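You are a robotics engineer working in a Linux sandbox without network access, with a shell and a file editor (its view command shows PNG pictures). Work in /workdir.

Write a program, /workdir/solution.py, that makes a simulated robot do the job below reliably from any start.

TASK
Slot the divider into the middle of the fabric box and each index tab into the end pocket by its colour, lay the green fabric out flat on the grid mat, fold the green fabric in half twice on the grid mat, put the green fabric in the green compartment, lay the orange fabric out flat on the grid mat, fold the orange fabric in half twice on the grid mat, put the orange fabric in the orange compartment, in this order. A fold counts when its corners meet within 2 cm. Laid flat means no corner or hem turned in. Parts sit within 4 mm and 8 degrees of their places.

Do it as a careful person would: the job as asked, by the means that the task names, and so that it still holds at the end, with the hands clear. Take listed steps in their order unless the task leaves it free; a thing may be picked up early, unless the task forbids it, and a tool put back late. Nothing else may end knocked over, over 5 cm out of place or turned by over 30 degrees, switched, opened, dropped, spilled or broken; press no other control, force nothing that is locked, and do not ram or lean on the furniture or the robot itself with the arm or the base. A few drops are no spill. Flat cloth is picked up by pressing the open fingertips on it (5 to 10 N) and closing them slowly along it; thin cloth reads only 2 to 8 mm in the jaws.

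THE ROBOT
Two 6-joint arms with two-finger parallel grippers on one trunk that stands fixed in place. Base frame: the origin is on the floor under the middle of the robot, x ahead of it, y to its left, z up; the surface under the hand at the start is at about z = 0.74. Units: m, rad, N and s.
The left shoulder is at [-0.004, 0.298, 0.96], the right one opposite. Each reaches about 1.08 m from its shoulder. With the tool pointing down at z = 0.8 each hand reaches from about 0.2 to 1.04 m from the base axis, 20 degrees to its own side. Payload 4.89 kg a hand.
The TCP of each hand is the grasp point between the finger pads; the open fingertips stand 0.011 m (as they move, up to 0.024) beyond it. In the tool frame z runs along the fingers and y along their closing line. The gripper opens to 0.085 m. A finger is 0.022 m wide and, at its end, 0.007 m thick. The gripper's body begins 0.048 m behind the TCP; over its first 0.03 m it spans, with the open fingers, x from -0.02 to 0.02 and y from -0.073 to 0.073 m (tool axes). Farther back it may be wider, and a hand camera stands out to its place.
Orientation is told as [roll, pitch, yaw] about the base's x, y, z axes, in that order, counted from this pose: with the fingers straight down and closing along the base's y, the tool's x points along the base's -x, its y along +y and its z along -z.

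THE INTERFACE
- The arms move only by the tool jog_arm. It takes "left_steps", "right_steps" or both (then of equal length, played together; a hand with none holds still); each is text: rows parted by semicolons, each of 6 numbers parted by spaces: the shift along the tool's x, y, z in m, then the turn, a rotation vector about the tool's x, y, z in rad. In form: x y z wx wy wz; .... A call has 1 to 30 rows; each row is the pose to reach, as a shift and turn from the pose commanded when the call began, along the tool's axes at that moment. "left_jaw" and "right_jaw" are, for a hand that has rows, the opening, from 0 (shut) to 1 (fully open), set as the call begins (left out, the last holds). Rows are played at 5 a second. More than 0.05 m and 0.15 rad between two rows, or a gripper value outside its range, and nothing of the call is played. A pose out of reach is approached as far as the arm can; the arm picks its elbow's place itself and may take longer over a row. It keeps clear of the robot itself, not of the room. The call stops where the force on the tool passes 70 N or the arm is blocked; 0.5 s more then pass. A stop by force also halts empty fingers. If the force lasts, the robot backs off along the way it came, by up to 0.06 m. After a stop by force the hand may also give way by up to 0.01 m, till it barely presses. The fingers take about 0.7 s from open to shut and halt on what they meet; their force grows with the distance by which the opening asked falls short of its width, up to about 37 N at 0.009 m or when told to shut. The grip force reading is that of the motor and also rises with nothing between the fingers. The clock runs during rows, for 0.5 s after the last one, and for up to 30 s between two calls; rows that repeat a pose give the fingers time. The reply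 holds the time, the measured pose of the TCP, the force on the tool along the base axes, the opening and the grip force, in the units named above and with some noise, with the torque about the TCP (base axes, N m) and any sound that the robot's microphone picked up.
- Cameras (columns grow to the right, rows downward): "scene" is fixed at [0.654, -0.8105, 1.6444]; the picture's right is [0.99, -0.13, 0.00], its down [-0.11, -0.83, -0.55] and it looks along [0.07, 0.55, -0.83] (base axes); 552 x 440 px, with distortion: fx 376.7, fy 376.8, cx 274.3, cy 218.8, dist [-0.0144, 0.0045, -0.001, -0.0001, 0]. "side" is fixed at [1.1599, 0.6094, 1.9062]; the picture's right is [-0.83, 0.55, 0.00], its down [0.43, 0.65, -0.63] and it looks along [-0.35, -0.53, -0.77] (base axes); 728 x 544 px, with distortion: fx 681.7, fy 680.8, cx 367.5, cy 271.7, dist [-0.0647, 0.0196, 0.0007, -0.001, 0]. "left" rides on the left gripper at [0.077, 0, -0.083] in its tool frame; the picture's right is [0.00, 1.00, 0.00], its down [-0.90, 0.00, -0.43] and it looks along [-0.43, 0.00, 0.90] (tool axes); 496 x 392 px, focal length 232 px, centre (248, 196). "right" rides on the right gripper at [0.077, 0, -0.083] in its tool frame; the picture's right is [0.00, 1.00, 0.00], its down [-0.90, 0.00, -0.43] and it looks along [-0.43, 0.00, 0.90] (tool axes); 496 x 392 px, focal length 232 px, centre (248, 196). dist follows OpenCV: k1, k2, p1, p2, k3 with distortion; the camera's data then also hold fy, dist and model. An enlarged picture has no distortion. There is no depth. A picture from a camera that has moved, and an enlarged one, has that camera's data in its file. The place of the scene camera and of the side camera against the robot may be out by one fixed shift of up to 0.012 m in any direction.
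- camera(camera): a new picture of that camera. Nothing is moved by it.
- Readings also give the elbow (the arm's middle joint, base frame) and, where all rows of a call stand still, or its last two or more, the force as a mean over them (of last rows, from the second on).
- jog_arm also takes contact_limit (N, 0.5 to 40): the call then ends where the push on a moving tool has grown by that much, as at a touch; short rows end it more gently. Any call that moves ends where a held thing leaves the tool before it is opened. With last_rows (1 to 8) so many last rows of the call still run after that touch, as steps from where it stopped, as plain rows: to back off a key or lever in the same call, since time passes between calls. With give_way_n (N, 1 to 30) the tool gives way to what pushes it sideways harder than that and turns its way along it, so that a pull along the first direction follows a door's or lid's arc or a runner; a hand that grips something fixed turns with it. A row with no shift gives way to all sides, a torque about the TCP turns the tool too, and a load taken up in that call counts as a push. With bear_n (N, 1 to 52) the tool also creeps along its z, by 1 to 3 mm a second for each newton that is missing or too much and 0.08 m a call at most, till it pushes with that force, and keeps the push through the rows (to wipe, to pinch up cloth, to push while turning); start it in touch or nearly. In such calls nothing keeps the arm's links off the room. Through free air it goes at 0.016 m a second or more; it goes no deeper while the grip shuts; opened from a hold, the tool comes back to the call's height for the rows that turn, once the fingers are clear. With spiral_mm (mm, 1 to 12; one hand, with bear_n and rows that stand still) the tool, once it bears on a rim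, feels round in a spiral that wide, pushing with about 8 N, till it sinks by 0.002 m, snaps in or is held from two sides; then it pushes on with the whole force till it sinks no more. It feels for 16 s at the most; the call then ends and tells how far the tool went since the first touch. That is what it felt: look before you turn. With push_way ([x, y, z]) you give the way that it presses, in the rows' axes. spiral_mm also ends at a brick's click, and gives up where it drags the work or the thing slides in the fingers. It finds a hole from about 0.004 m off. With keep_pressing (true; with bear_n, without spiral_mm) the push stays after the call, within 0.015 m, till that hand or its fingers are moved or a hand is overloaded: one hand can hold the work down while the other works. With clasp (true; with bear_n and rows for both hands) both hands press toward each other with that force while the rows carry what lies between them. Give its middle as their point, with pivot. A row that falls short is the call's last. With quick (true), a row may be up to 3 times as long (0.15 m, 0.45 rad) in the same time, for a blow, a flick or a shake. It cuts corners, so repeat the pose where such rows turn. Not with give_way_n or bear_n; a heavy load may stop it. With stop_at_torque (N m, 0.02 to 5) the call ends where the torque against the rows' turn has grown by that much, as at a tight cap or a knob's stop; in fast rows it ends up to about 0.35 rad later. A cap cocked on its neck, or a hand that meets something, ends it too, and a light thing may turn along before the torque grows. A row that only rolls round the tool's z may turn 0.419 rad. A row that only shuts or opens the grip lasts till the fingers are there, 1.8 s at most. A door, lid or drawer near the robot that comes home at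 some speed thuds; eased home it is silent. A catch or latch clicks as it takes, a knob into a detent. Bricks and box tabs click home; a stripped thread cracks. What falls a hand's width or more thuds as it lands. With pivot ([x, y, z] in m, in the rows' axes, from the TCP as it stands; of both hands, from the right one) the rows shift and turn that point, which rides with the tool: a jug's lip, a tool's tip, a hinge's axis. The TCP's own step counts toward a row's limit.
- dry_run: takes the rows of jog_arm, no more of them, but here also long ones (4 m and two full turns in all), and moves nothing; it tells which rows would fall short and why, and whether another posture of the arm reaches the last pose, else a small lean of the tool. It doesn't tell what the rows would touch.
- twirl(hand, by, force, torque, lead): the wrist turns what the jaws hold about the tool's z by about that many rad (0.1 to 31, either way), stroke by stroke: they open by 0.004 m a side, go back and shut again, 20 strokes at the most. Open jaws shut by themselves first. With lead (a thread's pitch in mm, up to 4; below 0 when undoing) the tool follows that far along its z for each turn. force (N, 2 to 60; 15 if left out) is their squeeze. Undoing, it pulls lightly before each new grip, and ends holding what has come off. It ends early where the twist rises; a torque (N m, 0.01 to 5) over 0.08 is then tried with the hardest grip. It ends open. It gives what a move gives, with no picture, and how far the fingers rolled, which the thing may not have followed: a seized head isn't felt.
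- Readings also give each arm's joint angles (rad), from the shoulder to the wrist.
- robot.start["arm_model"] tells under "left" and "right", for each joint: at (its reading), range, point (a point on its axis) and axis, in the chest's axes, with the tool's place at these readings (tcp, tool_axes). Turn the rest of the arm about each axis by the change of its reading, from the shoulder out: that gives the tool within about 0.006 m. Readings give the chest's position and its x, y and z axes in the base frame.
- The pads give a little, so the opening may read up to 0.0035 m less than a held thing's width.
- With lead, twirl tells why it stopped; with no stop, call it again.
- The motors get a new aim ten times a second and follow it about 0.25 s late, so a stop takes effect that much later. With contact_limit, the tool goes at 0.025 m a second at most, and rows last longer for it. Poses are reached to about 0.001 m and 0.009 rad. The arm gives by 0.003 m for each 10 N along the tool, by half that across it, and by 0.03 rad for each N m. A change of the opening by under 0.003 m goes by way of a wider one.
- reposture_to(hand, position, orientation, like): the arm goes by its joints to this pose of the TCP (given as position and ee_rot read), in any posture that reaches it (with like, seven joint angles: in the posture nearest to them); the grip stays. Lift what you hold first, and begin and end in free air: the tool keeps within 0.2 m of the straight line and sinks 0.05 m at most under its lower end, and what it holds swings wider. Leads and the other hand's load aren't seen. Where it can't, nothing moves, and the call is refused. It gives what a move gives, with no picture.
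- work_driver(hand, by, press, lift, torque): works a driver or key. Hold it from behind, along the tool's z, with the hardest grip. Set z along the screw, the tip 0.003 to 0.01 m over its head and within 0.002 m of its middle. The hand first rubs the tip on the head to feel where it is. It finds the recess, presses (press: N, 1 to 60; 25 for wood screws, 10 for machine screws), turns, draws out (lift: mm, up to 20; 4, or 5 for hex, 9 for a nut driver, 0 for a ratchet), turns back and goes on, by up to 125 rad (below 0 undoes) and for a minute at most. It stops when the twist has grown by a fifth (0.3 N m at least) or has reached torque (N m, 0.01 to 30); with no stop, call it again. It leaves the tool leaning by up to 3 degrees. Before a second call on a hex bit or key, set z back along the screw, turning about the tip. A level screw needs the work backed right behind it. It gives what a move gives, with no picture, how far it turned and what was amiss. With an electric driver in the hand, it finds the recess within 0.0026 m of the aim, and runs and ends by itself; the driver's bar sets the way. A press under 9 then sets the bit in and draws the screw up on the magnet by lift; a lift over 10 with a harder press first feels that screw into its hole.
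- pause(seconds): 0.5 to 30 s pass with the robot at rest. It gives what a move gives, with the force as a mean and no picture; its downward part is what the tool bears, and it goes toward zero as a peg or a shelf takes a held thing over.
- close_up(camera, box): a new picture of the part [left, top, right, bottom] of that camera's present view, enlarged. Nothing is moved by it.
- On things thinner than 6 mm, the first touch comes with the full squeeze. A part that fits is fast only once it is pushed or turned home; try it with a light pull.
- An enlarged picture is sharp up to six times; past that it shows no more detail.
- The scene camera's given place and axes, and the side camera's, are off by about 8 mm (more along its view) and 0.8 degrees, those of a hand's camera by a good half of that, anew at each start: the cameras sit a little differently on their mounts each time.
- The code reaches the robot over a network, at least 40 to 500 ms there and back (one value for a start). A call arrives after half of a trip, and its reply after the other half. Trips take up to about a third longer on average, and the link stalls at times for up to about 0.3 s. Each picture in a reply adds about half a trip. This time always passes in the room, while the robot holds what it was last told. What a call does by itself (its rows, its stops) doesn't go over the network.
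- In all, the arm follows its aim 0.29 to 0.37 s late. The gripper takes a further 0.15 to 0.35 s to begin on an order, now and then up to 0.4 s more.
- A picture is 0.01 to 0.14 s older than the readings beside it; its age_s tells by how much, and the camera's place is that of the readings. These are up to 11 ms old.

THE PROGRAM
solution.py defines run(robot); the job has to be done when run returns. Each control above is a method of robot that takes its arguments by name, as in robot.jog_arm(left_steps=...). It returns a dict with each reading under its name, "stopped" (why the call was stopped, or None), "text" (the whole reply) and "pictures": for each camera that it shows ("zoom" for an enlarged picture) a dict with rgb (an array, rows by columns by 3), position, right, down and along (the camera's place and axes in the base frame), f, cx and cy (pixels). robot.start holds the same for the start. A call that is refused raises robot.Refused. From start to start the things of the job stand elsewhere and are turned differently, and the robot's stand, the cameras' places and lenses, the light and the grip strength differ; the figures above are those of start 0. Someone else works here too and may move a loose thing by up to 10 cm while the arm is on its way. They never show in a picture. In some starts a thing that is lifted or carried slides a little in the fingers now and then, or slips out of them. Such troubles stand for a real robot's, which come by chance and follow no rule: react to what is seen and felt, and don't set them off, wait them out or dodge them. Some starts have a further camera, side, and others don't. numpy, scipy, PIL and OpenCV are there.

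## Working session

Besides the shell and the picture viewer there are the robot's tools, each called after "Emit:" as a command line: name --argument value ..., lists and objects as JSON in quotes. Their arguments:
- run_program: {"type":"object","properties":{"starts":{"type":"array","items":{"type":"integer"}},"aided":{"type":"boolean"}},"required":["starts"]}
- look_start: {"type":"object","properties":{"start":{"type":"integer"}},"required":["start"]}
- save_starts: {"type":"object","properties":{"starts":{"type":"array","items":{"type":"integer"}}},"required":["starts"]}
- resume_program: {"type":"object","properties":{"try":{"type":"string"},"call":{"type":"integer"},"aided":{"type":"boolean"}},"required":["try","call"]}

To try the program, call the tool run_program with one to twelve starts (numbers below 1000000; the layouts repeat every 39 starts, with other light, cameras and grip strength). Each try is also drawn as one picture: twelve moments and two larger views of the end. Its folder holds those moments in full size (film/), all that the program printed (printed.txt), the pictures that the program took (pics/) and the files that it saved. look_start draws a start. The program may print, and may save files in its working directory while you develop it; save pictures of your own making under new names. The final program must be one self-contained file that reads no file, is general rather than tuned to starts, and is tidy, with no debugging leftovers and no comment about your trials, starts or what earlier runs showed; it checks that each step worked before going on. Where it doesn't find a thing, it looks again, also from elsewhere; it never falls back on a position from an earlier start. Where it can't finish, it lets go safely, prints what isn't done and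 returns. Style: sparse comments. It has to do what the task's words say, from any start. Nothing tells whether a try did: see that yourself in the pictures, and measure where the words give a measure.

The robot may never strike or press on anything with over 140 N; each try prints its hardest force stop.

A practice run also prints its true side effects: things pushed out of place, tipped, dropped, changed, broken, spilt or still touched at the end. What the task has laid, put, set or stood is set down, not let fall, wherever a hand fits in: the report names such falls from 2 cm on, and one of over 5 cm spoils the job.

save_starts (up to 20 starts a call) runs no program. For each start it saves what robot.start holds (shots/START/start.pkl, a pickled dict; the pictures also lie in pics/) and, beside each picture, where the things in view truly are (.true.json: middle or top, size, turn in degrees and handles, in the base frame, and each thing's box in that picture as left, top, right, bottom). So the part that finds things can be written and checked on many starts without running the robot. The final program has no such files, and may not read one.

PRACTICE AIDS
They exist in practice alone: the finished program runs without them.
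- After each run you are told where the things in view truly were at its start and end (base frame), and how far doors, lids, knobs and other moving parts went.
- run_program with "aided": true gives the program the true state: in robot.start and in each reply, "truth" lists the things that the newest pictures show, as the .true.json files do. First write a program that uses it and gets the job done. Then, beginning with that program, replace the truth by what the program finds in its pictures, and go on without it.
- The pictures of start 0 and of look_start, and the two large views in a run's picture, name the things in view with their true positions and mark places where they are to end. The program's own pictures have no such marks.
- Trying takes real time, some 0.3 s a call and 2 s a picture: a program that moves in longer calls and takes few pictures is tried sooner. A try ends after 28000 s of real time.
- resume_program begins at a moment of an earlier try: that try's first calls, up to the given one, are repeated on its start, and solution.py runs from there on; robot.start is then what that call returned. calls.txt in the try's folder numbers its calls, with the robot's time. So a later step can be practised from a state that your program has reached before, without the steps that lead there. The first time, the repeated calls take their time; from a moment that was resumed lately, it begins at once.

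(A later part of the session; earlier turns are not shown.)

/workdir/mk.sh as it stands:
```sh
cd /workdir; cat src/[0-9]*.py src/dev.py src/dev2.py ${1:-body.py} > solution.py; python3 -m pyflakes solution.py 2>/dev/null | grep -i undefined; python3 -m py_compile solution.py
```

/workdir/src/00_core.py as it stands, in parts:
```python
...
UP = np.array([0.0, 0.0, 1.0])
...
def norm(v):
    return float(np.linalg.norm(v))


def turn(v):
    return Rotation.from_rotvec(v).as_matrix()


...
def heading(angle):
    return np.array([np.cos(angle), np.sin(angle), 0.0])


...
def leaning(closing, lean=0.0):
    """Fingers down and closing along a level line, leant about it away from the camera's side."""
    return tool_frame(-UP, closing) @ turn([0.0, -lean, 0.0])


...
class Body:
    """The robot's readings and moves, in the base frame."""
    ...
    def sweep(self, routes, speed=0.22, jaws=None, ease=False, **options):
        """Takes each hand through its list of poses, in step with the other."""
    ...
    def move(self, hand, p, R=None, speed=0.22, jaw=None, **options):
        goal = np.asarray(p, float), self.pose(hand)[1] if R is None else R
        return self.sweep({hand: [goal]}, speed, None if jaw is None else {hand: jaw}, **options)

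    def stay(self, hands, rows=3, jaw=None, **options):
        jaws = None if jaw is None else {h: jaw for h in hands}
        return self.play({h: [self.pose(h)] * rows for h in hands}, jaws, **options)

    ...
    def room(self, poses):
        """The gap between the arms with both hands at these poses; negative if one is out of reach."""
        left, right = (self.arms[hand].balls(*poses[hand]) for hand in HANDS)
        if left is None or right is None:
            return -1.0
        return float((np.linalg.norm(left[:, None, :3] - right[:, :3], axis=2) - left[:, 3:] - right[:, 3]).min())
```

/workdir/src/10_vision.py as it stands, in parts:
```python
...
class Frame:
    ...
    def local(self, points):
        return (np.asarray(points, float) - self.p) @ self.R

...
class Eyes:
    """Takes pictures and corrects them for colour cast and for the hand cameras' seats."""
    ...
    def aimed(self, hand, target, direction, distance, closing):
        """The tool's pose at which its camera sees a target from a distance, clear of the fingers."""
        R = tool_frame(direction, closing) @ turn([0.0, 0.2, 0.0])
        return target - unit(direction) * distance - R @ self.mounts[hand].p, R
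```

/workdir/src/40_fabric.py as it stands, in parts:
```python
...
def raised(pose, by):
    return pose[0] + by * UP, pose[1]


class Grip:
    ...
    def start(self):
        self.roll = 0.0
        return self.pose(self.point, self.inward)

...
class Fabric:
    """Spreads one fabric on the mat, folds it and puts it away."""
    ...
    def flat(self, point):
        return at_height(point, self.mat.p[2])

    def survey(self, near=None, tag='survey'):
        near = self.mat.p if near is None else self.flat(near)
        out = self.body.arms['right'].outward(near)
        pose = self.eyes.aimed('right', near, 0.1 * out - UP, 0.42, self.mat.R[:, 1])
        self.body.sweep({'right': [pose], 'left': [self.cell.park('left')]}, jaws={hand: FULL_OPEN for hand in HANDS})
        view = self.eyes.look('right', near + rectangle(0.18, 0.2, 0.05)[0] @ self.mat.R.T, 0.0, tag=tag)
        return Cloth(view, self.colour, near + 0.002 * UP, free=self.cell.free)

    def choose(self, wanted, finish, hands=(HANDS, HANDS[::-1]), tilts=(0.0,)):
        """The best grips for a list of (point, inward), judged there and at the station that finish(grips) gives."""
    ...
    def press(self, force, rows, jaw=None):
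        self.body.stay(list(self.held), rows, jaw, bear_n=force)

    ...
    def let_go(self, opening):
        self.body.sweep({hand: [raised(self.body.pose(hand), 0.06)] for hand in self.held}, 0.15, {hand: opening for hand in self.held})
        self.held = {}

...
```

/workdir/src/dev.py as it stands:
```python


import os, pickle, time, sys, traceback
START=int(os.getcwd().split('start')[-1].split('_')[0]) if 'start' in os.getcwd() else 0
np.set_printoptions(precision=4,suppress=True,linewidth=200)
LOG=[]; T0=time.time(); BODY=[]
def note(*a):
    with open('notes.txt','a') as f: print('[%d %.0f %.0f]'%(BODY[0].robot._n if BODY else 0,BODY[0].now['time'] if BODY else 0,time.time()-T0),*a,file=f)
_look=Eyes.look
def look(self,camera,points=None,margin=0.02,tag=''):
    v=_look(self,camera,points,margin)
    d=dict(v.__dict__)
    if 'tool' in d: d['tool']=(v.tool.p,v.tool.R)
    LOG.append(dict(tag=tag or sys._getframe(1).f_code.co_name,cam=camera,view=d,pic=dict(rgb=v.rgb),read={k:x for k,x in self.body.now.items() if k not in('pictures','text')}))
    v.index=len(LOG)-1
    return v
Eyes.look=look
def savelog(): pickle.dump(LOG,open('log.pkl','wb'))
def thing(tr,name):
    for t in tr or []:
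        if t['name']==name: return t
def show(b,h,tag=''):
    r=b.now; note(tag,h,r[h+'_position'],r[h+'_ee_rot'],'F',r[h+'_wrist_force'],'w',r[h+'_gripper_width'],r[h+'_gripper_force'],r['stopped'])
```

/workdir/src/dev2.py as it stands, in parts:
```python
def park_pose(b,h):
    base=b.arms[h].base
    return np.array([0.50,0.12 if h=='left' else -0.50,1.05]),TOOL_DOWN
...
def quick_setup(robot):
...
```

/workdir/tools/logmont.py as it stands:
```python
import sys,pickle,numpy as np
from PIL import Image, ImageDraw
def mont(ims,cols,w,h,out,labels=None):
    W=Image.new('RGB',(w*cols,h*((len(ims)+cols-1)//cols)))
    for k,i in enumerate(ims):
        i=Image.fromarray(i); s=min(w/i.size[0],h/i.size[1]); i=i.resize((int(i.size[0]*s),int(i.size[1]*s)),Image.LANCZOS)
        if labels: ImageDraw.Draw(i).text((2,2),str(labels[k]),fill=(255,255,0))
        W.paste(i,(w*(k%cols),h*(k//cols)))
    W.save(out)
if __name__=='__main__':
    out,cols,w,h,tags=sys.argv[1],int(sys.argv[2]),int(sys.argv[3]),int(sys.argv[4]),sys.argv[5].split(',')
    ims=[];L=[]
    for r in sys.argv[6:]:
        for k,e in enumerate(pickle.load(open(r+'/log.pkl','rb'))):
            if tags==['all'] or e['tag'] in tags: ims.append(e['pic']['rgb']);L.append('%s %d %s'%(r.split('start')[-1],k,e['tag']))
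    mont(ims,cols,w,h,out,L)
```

View /workdir/view/a.png

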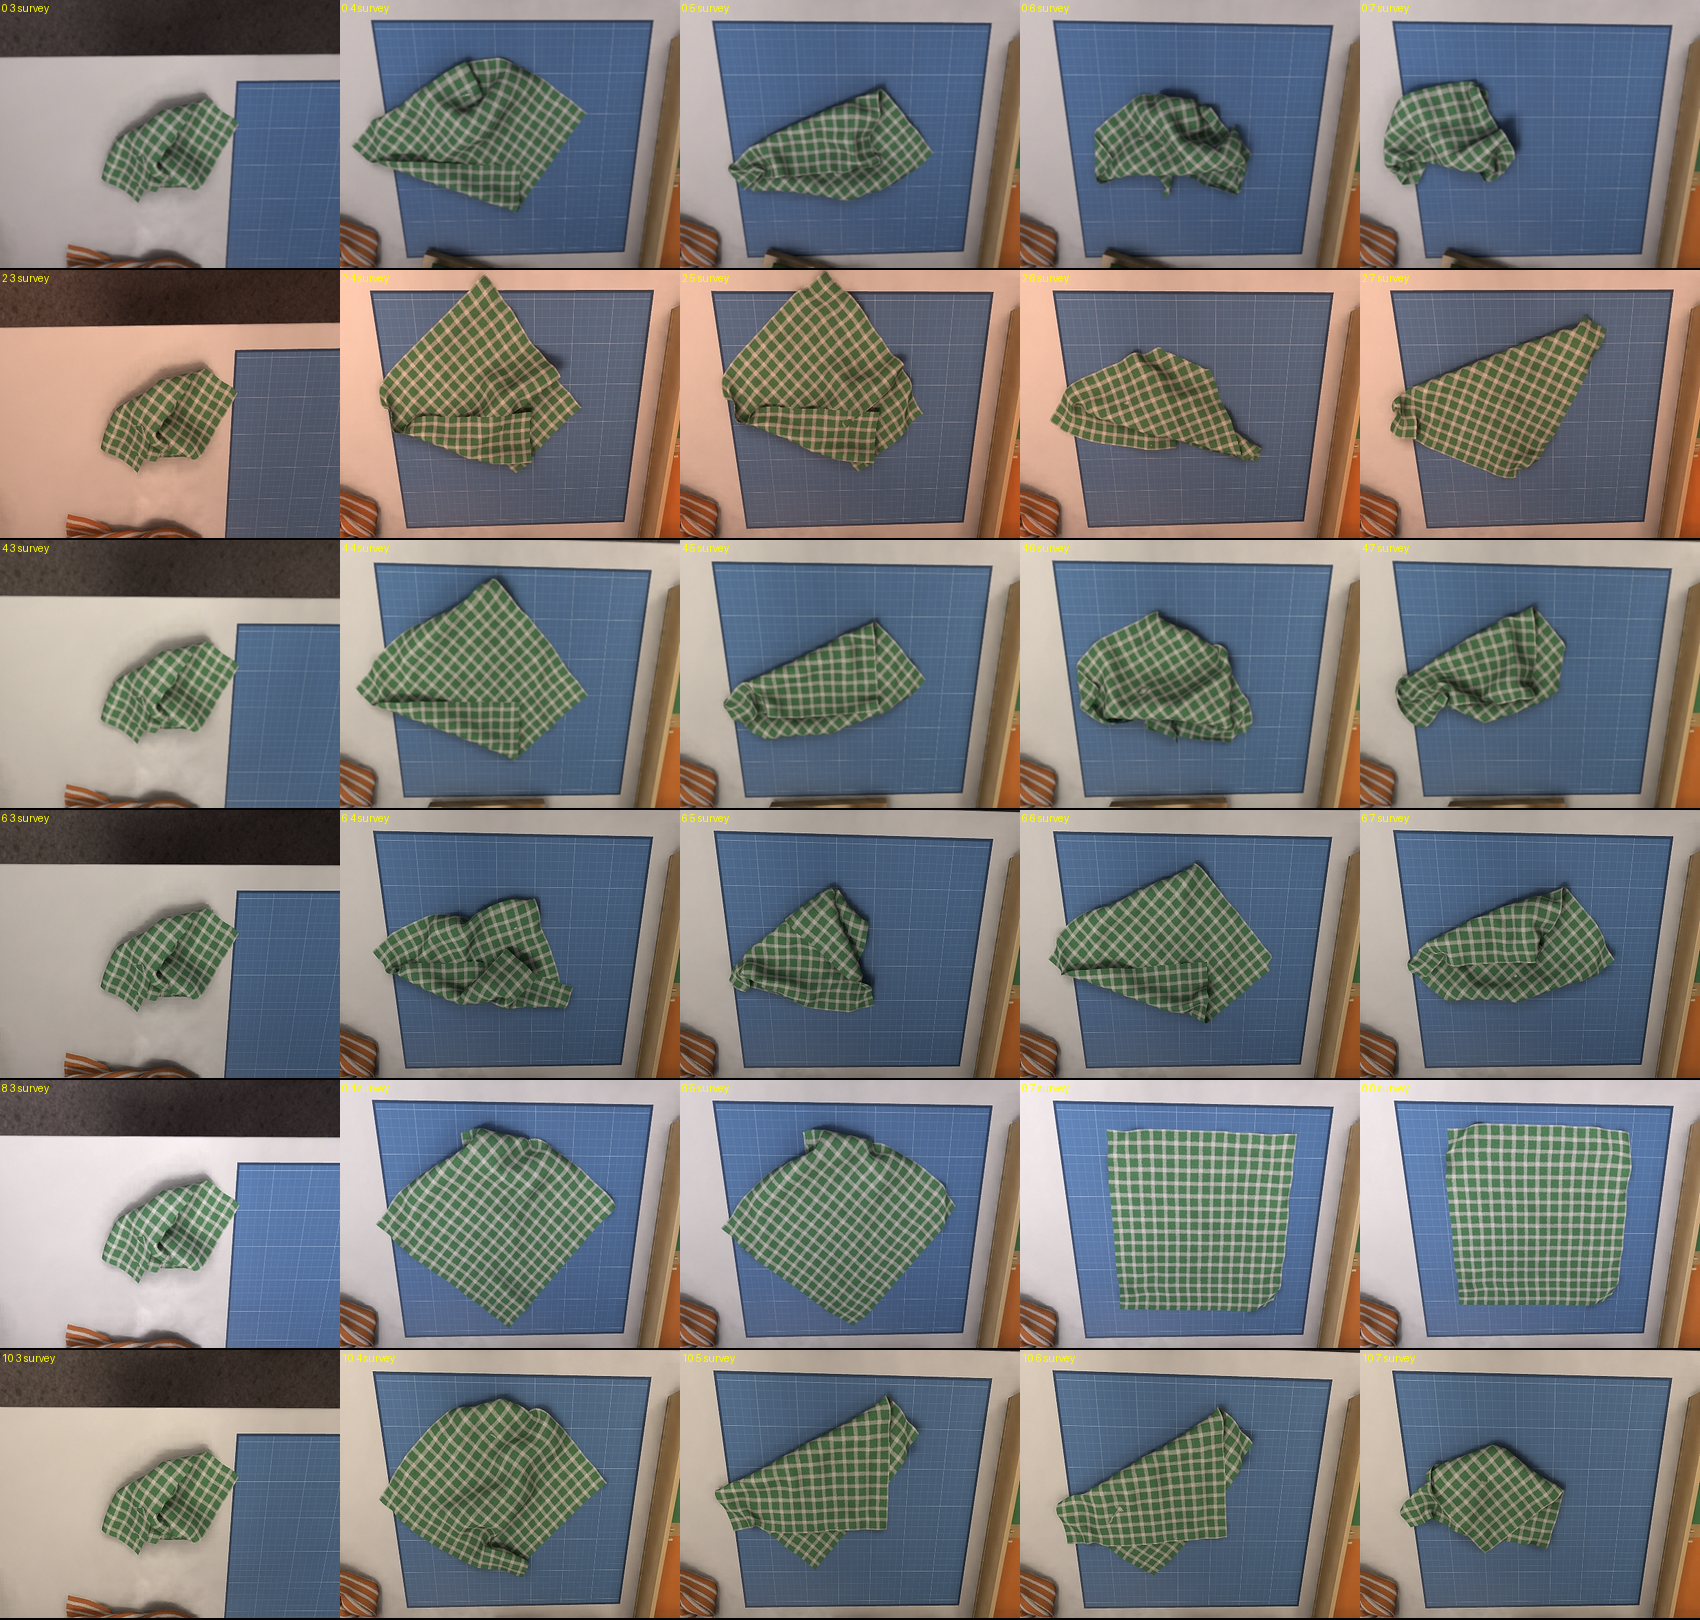

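View /workdir/view/b.png

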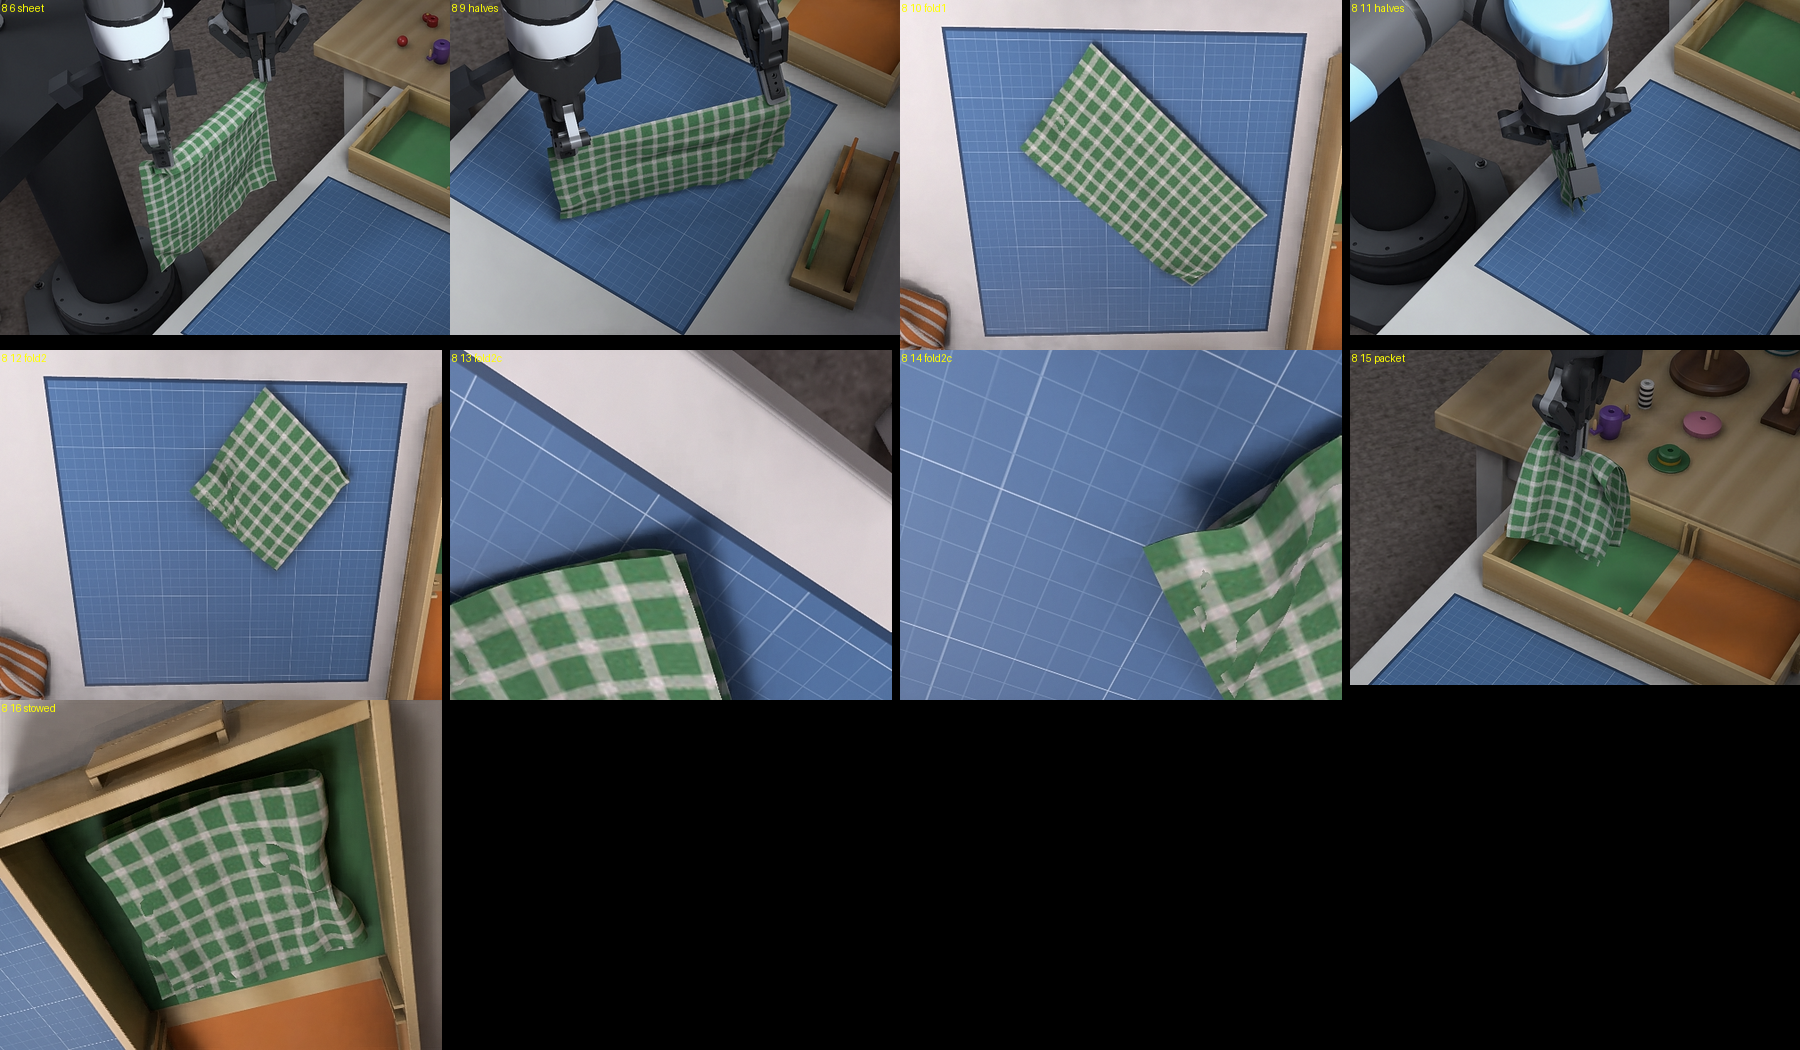

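```bash
cd /workdir && python3 tools/logmont.py view/a.png 5 340 270 survey runs/009_start{1,3,5,7,9,11}
```

```text
(no output)
```

View /workdir/view/a.png

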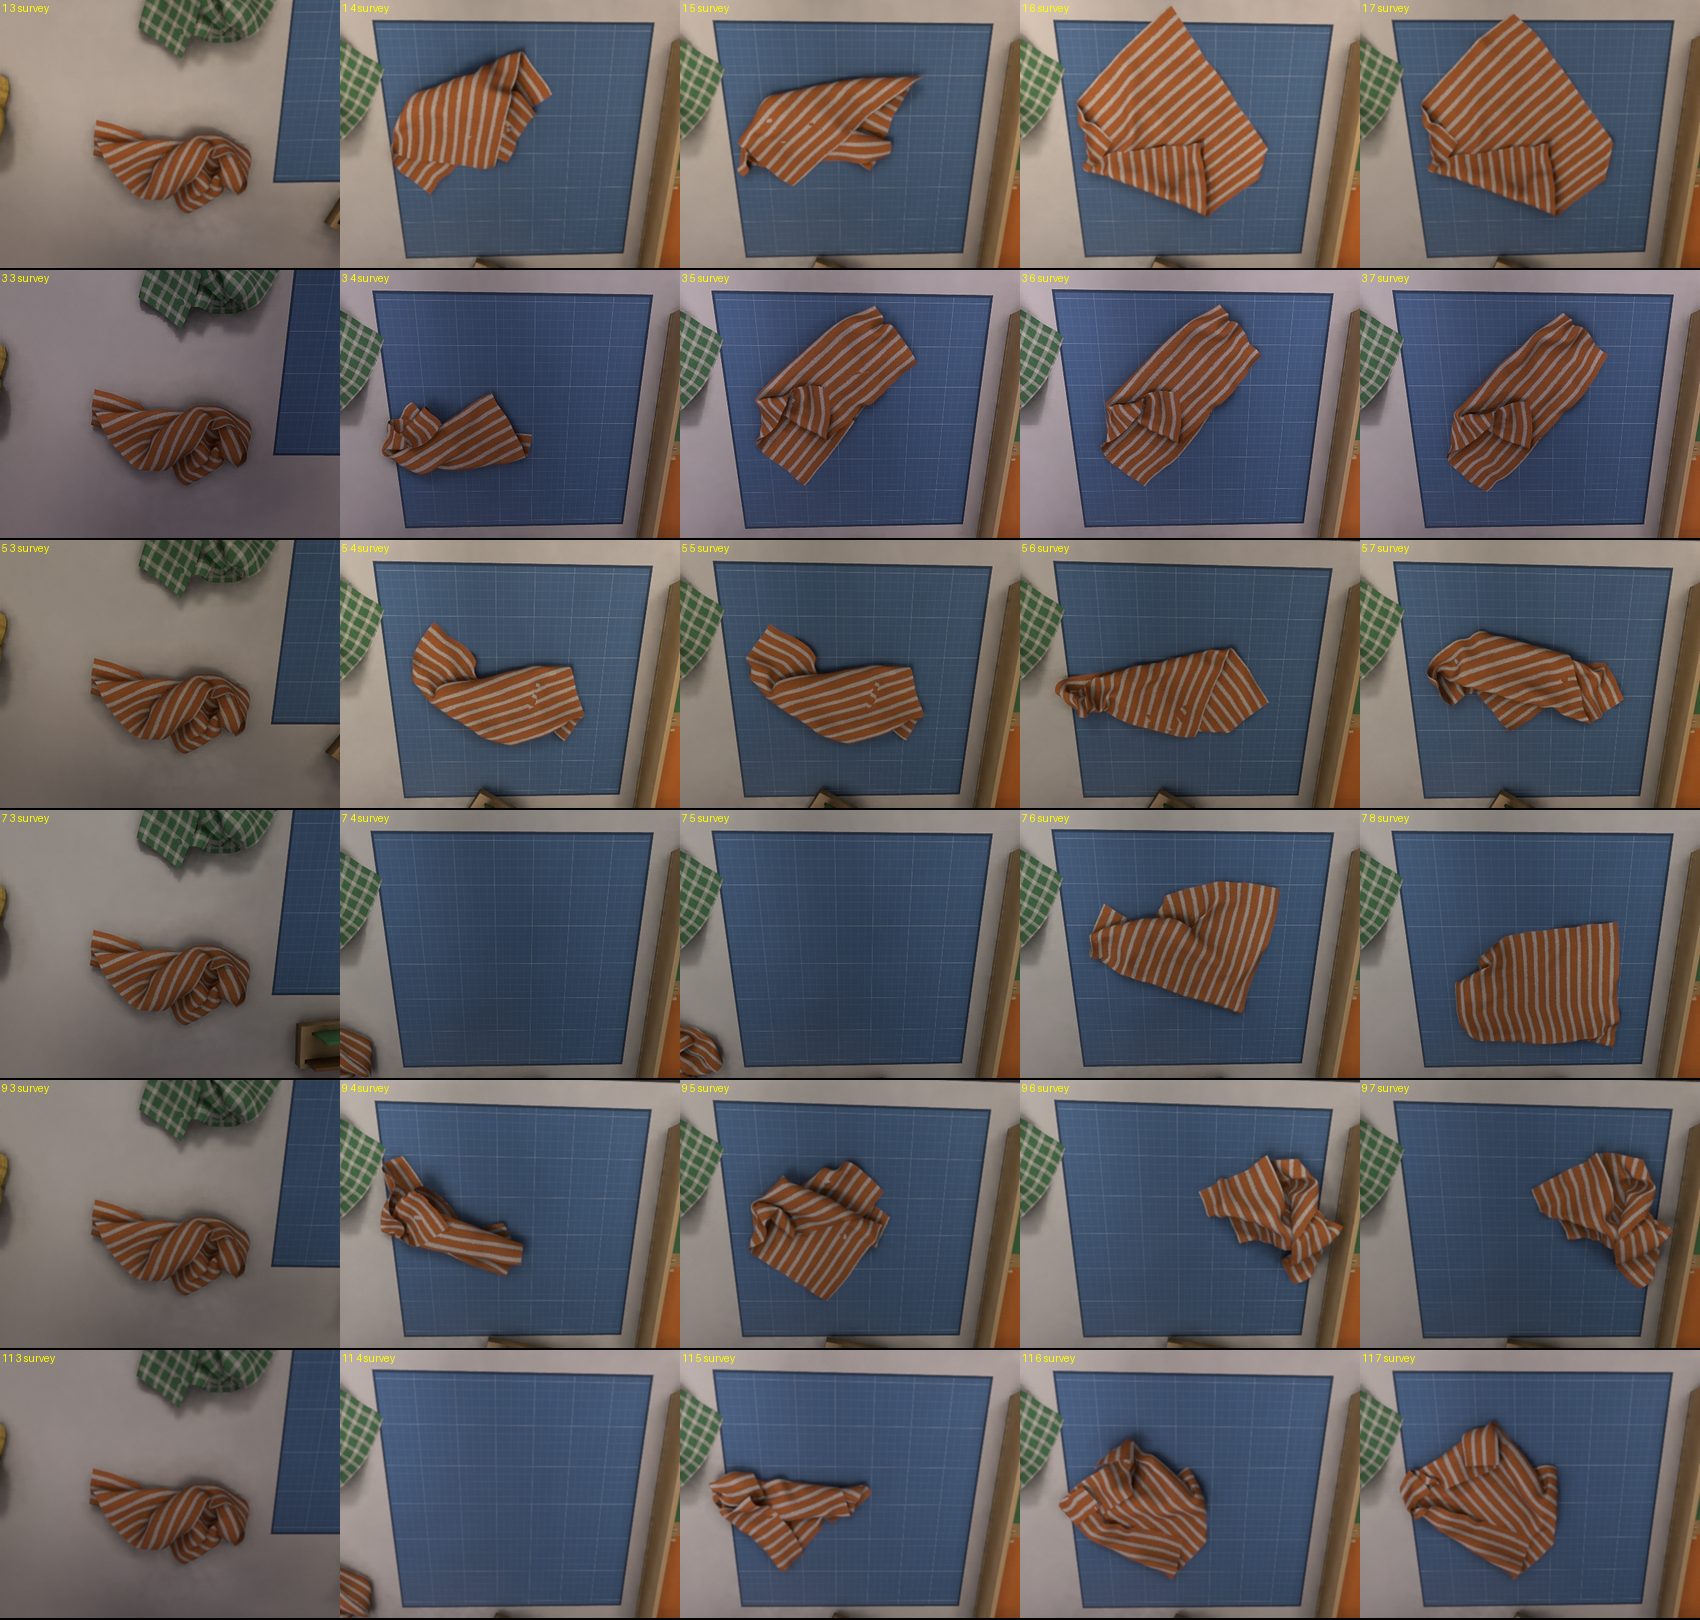

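```bash
cd /workdir && cp body.py old_chain2.py && cat > body.py <<'EOF'
class Cell:
    def __init__(s,robot):
        s.body,s.eyes,s.mat=quick_setup(robot)
    def park(s,h): return park_pose(s.body,h)
    def free(s,p): return s.mat.local(p)[...,1]<0.19
    def snapshot(s,tag): pass
VAR=[('d',.013,.036,0),('d',.013,.036,.0015),('d',.013,.036,.0028),('d',.032,.028,0),('d',.032,.028,.0015),('d',.040,.044,0),('d',.040,.044,.0015),
     ('w',.032,.028,0),('w',.032,.028,.0015),('w',.034,.044,0),('w',.034,.044,.0015),('w',.012,.036,0)]
def sidepose(b,e,point,closing,rpose):
    best=None
    for az in np.radians(np.arange(0,360,10)):
        d=heading(az)*np.cos(0.42)-UP*np.sin(0.42)
        for sg in (1,-1):
            pose=e.aimed('left',point,d,0.24,sg*np.cross(UP,heading(az)))
            if pose[0][2]<0.80 or (pose[1]@[0.077,0,-0.083])[2]<0: continue
            if b.room({'left':pose,'right':rpose})>0.03:
                s=abs(heading(az)@closing)
                if best is None or s<best[0]: best=(s,pose)
    return best[1]
def chain(robot):
    cell=Cell(robot); mat=cell.mat; b,e=cell.body,cell.eyes
    f=Fabric(cell,'green')
    kind,depth,op,shut=VAR[START%12]; note(VAR[START%12])
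    near=np.array([.62,-.44,.74])
    for k in range(3):
        cloth=f.survey(near)
        c=min(cloth.corners,key=lambda c:norm(c.tip-[.594,-.375,.74])); note('corner',c.tip,c.merit,c.missing)
        if kind=='d': pt,d=c.tip+c.inward*depth,c.inward
        else:
            d,o=turn(UP*np.pi/4)@c.inward,turn(-UP*np.pi/4)@c.inward
            pt=c.tip+d*depth+o*0.015
        g=f.choose([(pt,d)],lambda _:{'right':(pt,d)},[('right',)]); f.held=g
        pose=g['right'].start()
        b.sweep({'right':[raised(pose,0.06)]},jaws={'right':op})
        b.sweep({'left':[sidepose(b,e,f.flat(pt),d,pose)]})
        pic=lambda t,dz=0.008:e.look('left',[f.flat(pt)+dz*UP],0.04,tag=t)
        b.sweep({'right':[raised(pose,0.004)]},0.12)
        f.press(7,4); show(b,'right','pressed'); pic('a%d'%k)
        f.press(7,5,shut); show(b,'right','closed'); pic('b%d'%k)
        b.sweep({'right':[raised(b.pose('right'),0.035)]},0.1); show(b,'right','lifted'); pic('c%d'%k,0.025)
        b.sweep({'right':[raised(pose,0.003)]},0.1)
        b.stay(['right'],3,op); f.let_go(op); pic('d%d'%k)
        b.move('left',*cell.park('left'))
def run(robot):
    try: chain(robot)
    except Exception: note(traceback.format_exc())
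    savelog()
EOF
sh mk.sh; cat tools/fakerun.py; python3 tools/fakerun.py 0 9 2>&1 | tail -30
```

```text
import sys,os; sys.path.insert(0,'/workdir/tools')
from fake import *
os.makedirs('/tmp/fk',exist_ok=True); os.chdir('/tmp/fk')
for n in map(int,sys.argv[1:]):
    if os.path.exists('notes.txt'): os.remove('notes.txt')
    G={}; exec(compile(open('/workdir/solution.py').read(),'sol','exec'),G); G['START']=n
    f=Fake(n); f.green=n%2==0
    f.scenes=[(-.06,-.26,1,.05,.05,1) if f.green else (.1,-.33,-1.3,.05,.05,1),(0,-.02,-.78 if n%4<2 else 2.36,.125,.125,.1),(0,0,0,.125,.125,1),(-.02,.02,-.7,.063,.125,1),(-.04,.05,.85,.063,.063,1)]
    G['run'](f); print(os.popen("grep -v -E 'pinched|pull' notes.txt | cut -c1-200").read())
[6 11 1] ('d', 0.013, 0.036, 0)
[8 14 2] corner [ 0.621  -0.4034  0.742 ] 0.9563553931768118 0.0006844723605362042
[9 16 2] Traceback (most recent call last):
  File "sol", line 1060, in run
  File "sol", line 1050, in chain
  File "sol", line 1034, in sidepose
TypeError: 'NoneType' object is not subscriptable


[6 11 1] ('w', 0.034, 0.044, 0)
[8 14 2] Traceback (most recent call last):
  File "sol", line 1060, in run
  File "sol", line 1041, in chain
  File "sol", line 692, in survey
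  File "sol", line 553, in __init__
Trouble: the green fabric is not in view
```

```bash
cd /workdir && cat > /tmp/t.py <<'EOF'
import sys; sys.path.insert(0,'/workdir/tools')
from lib import *
class P: start=start(0)
b=Body(P); e=Eyes(b)
pt=np.array([.6,-.39,.74]); rp=(pt+0.0245*UP,leaning([0.3,-1,0]))
for el in (0.35,0.5):
  for dist in (0.24,0.34):
    out=[]
    for az in np.radians(np.arange(-180,180,15)):
        d=heading(az)*np.cos(el)-UP*np.sin(el)
        for sg in (1,-1):
            pose=e.aimed('left',pt,d,dist,sg*np.cross(UP,heading(az)))
            r=b.room({'left':pose,'right':rp})
            if r>-1: out.append((int(np.degrees(az)),sg,round(r,2),round(pose[0][2],2)))
    print(el,dist,out)
EOF
python3 /tmp/t.py
```

```text
0.35 0.24 [(-119, 1, 0.03, np.float64(0.84)), (-119, -1, 0.11, np.float64(0.73)), (-105, 1, 0.05, np.float64(0.84)), (-105, -1, 0.1, np.float64(0.73)), (-90, 1, 0.05, np.float64(0.84)), (-90, -1, 0.1, np.float64(0.73)), (-75, 1, 0.05, np.float64(0.84)), (-59, 1, 0.05, np.float64(0.84)), (-45, 1, 0.04, np.float64(0.84)), (-29, 1, 0.03, np.float64(0.84)), (-14, 1, 0.03, np.float64(0.84)), (0, 1, 0.03, np.float64(0.84))]
0.35 0.34 [(-119, 1, 0.11, np.float64(0.88)), (-119, -1, 0.17, np.float64(0.77)), (-105, 1, 0.13, np.float64(0.88)), (-105, -1, 0.18, np.float64(0.77)), (-90, 1, 0.13, np.float64(0.88)), (-90, -1, 0.18, np.float64(0.77)), (-75, 1, 0.13, np.float64(0.88)), (-59, 1, 0.12, np.float64(0.88)), (-45, 1, 0.11, np.float64(0.88)), (-29, 1, 0.09, np.float64(0.88)), (-14, 1, 0.08, np.float64(0.88)), (-14, -1, 0.18, np.float64(0.77)), (0, 1, 0.08, np.float64(0.88))]
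0.5 0.24 [(-119, 1, 0.02, np.float64(0.86)), (-119, -1, 0.1, np.float64(0.76)), (-105, 1, 0.03, np.float64(0.86)), (-105, -1, 0.09, np.float64(0.76)), (-90, 1, 0.03, np.float64(0.86)), (-90, -1, 0.09, np.float64(0.76)), (-75, 1, 0.03, np.float64(0.86)), (-75, -1, 0.09, np.float64(0.76)), (-59, 1, 0.03, np.float64(0.86)), (-45, 1, 0.01, np.float64(0.86)), (-29, 1, -0.0, np.float64(0.86)), (-14, 1, -0.01, np.float64(0.86)), (-14, -1, 0.1, np.float64(0.76)), (0, 1, -0.01, np.float64(0.86)), (0, -1, 0.1, np.float64(0.76))]
0.5 0.34 [(-119, 1, 0.1, np.float64(0.91)), (-119, -1, 0.15, np.float64(0.8)), (-105, 1, 0.11, np.float64(0.91)), (-105, -1, 0.17, np.float64(0.8)), (-90, 1, 0.11, np.float64(0.91)), (-90, -1, 0.17, np.float64(0.8)), (-75, 1, 0.1, np.float64(0.91)), (-75, -1, 0.16, np.float64(0.8)), (-59, 1, 0.09, np.float64(0.91)), (-45, 1, 0.07, np.float64(0.91)), (-29, 1, 0.05, np.float64(0.91)), (-29, -1, 0.15, np.float64(0.8)), (-14, 1, 0.04, np.float64(0.91)), (-14, -1, 0.15, np.float64(0.8)), (0, 1, 0.04, np.float64(0.91)), (0, -1, 0.14, np.float64(0.8))]
```

```bash
cd /workdir && python3 - <<'EOF'
s=open('body.py').read()
s=s.replace("d=heading(az)*np.cos(0.42)-UP*np.sin(0.42)","d=heading(az)*np.cos(0.36)-UP*np.sin(0.36)").replace("e.aimed('left',point,d,0.24,","e.aimed('left',point,d,0.28,").replace(" or (pose[1]@[0.077,0,-0.083])[2]<0","")
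s=s.replace("b.sweep({'left':[sidepose(b,e,f.flat(pt),d,pose)]})","sp=sidepose(b,e,f.flat(pt),d,pose); b.sweep({'left':[raised(sp,0.12),sp]})")
s=s.replace("b.move('left',*cell.park('left'))","b.sweep({'left':[raised(sp,0.12),cell.park('left')]})")
open('body.py','w').write(s)
EOF
sh mk.sh; python3 tools/fakerun.py 0 8 2>&1 | cut -c1-150| tail -30
```

```text
[12 23 3] pressed right [0.62169, -0.41642, 0.7685] [0.0, 0.0, 0.05685] F [-0.3, -0.6, -0.4] w 0.036 0.0 None
[14 25 3] closed right [0.62169, -0.41642, 0.7685] [0.0, 0.0, 0.05685] F [-0.3, -0.6, -0.4] w 0.002 0.0 None
[16 26 3] lifted right [0.62169, -0.41642, 0.8035] [0.0, 0.0, 0.05685] F [-0.3, -0.6, -0.4] w 0.002 0.0 None
[24 36 4] corner [ 0.6971 -0.4178  0.742 ] 0.9426707666417523 0.0
[28 45 6] pressed right [0.69866, -0.40491, 0.7685] [0.0, 0.0, -0.1192] F [-0.3, -0.6, -0.4] w 0.036 0.0 None
[30 46 6] closed right [0.69866, -0.40491, 0.7685] [0.0, 0.0, -0.1192] F [-0.3, -0.6, -0.4] w 0.002 0.0 None
[32 48 6] lifted right [0.69866, -0.40491, 0.8035] [0.0, 0.0, -0.1192] F [-0.3, -0.6, -0.4] w 0.002 0.0 None
[40 57 7] corner [ 0.5824 -0.3297  0.742 ] 0.951936507118499 8.88808308460118e-05
[44 66 8] pressed right [0.59292, -0.32216, 0.7685] [0.0, 0.0, -0.94801] F [-0.3, -0.6, -0.4] w 0.036 0.0 None
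[46 68 8] closed right [0.59292, -0.32216, 0.7685] [0.0, 0.0, -0.94801] F [-0.3, -0.6, -0.4] w 0.002 0.0 None
[48 69 8] lifted right [0.59292, -0.32216, 0.8035] [0.0, 0.0, -0.94801] F [-0.3, -0.6, -0.4] w 0.002 0.0 None

  ROOM 26 0.01
  ROOM 38 0.009
  ROOM 42 0.001
  ROOM 54 0.001
[6 10 1] ('w', 0.032, 0.028, 0.0015)
[8 14 2] corner [ 0.6214 -0.4036  0.742 ] 0.945123273047081 0.0007216074983426544
[12 24 3] pressed right [0.63532, -0.43605, 0.7685] [0.0, 0.0, 0.84444] F [1.1, 0.1, 0.5] w 0.028 0.1 None
[14 26 3] closed right [0.63532, -0.43605, 0.7685] [0.0, 0.0, 0.84444] F [1.1, 0.1, 0.5] w 0.002 0.1 None
[16 27 3] lifted right [0.63532, -0.43605, 0.8035] [0.0, 0.0, 0.84444] F [1.1, 0.1, 0.5] w 0.002 0.1 None
[24 39 4] corner [ 0.697  -0.4195  0.742 ] 0.9168326096271671 0.00036383285807684175
[28 48 6] pressed right [0.68902, -0.3851, 0.7685] [0.0, 0.0, 0.66721] F [1.1, 0.1, 0.5] w 0.028 0.1 None
[30 50 6] closed right [0.68902, -0.3851, 0.7685] [0.0, 0.0, 0.66721] F [1.1, 0.1, 0.5] w 0.002 0.1 None
[32 51 6] lifted right [0.68902, -0.3851, 0.8035] [0.0, 0.0, 0.66721] F [1.1, 0.1, 0.5] w 0.002 0.1 None
[40 61 7] corner [ 0.5833 -0.3291  0.742 ] 0.9311868198659842 0.0
[44 70 8] pressed right [0.60339, -0.30007, 0.7685] [0.0, 0.0, -0.16616] F [1.1, 0.1, 0.5] w 0.028 0.1 None
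[46 72 8] closed right [0.60339, -0.30007, 0.7685] [0.0, 0.0, -0.16616] F [1.1, 0.1, 0.5] w 0.002 0.1 None
[48 73 8] lifted right [0.60339, -0.30007, 0.8035] [0.0, 0.0, -0.16616] F [1.1, 0.1, 0.5] w 0.002 0.1 None
```

```bash
cd /workdir && sed -i "s/point,d,0.28,/point,d,0.32,/; s/if b.room({'left':pose,'right':rpose})>0.03:/if min(b.room({'left':l,'right':r}) for l in (pose,raised(pose,0.12)) for r in (rpose,raised(rpose,0.06)))>0.04:/" body.py && sh mk.sh; python3 tools/fakerun.py 0 8 2>&1 | grep -v -E 'pressed|closed|lifted' | cut -c1-150| tail -30
```

```text
[6 11 1] ('d', 0.013, 0.036, 0)
[8 14 2] corner [ 0.621  -0.4034  0.742 ] 0.9563553931768118 0.0006844723605362042
[24 35 7] corner [ 0.6971 -0.4178  0.742 ] 0.9426707666417523 0.0
[40 56 12] corner [ 0.5824 -0.3297  0.742 ] 0.951936507118499 8.88808308460118e-05

[6 10 1] ('w', 0.032, 0.028, 0.0015)
[8 14 2] corner [ 0.6214 -0.4036  0.742 ] 0.945123273047081 0.0007216074983426544
[24 39 7] corner [ 0.697  -0.4195  0.742 ] 0.9168326096271671 0.00036383285807684175
[40 63 12] corner [ 0.5833 -0.3291  0.742 ] 0.9311868198659842 0.0
```

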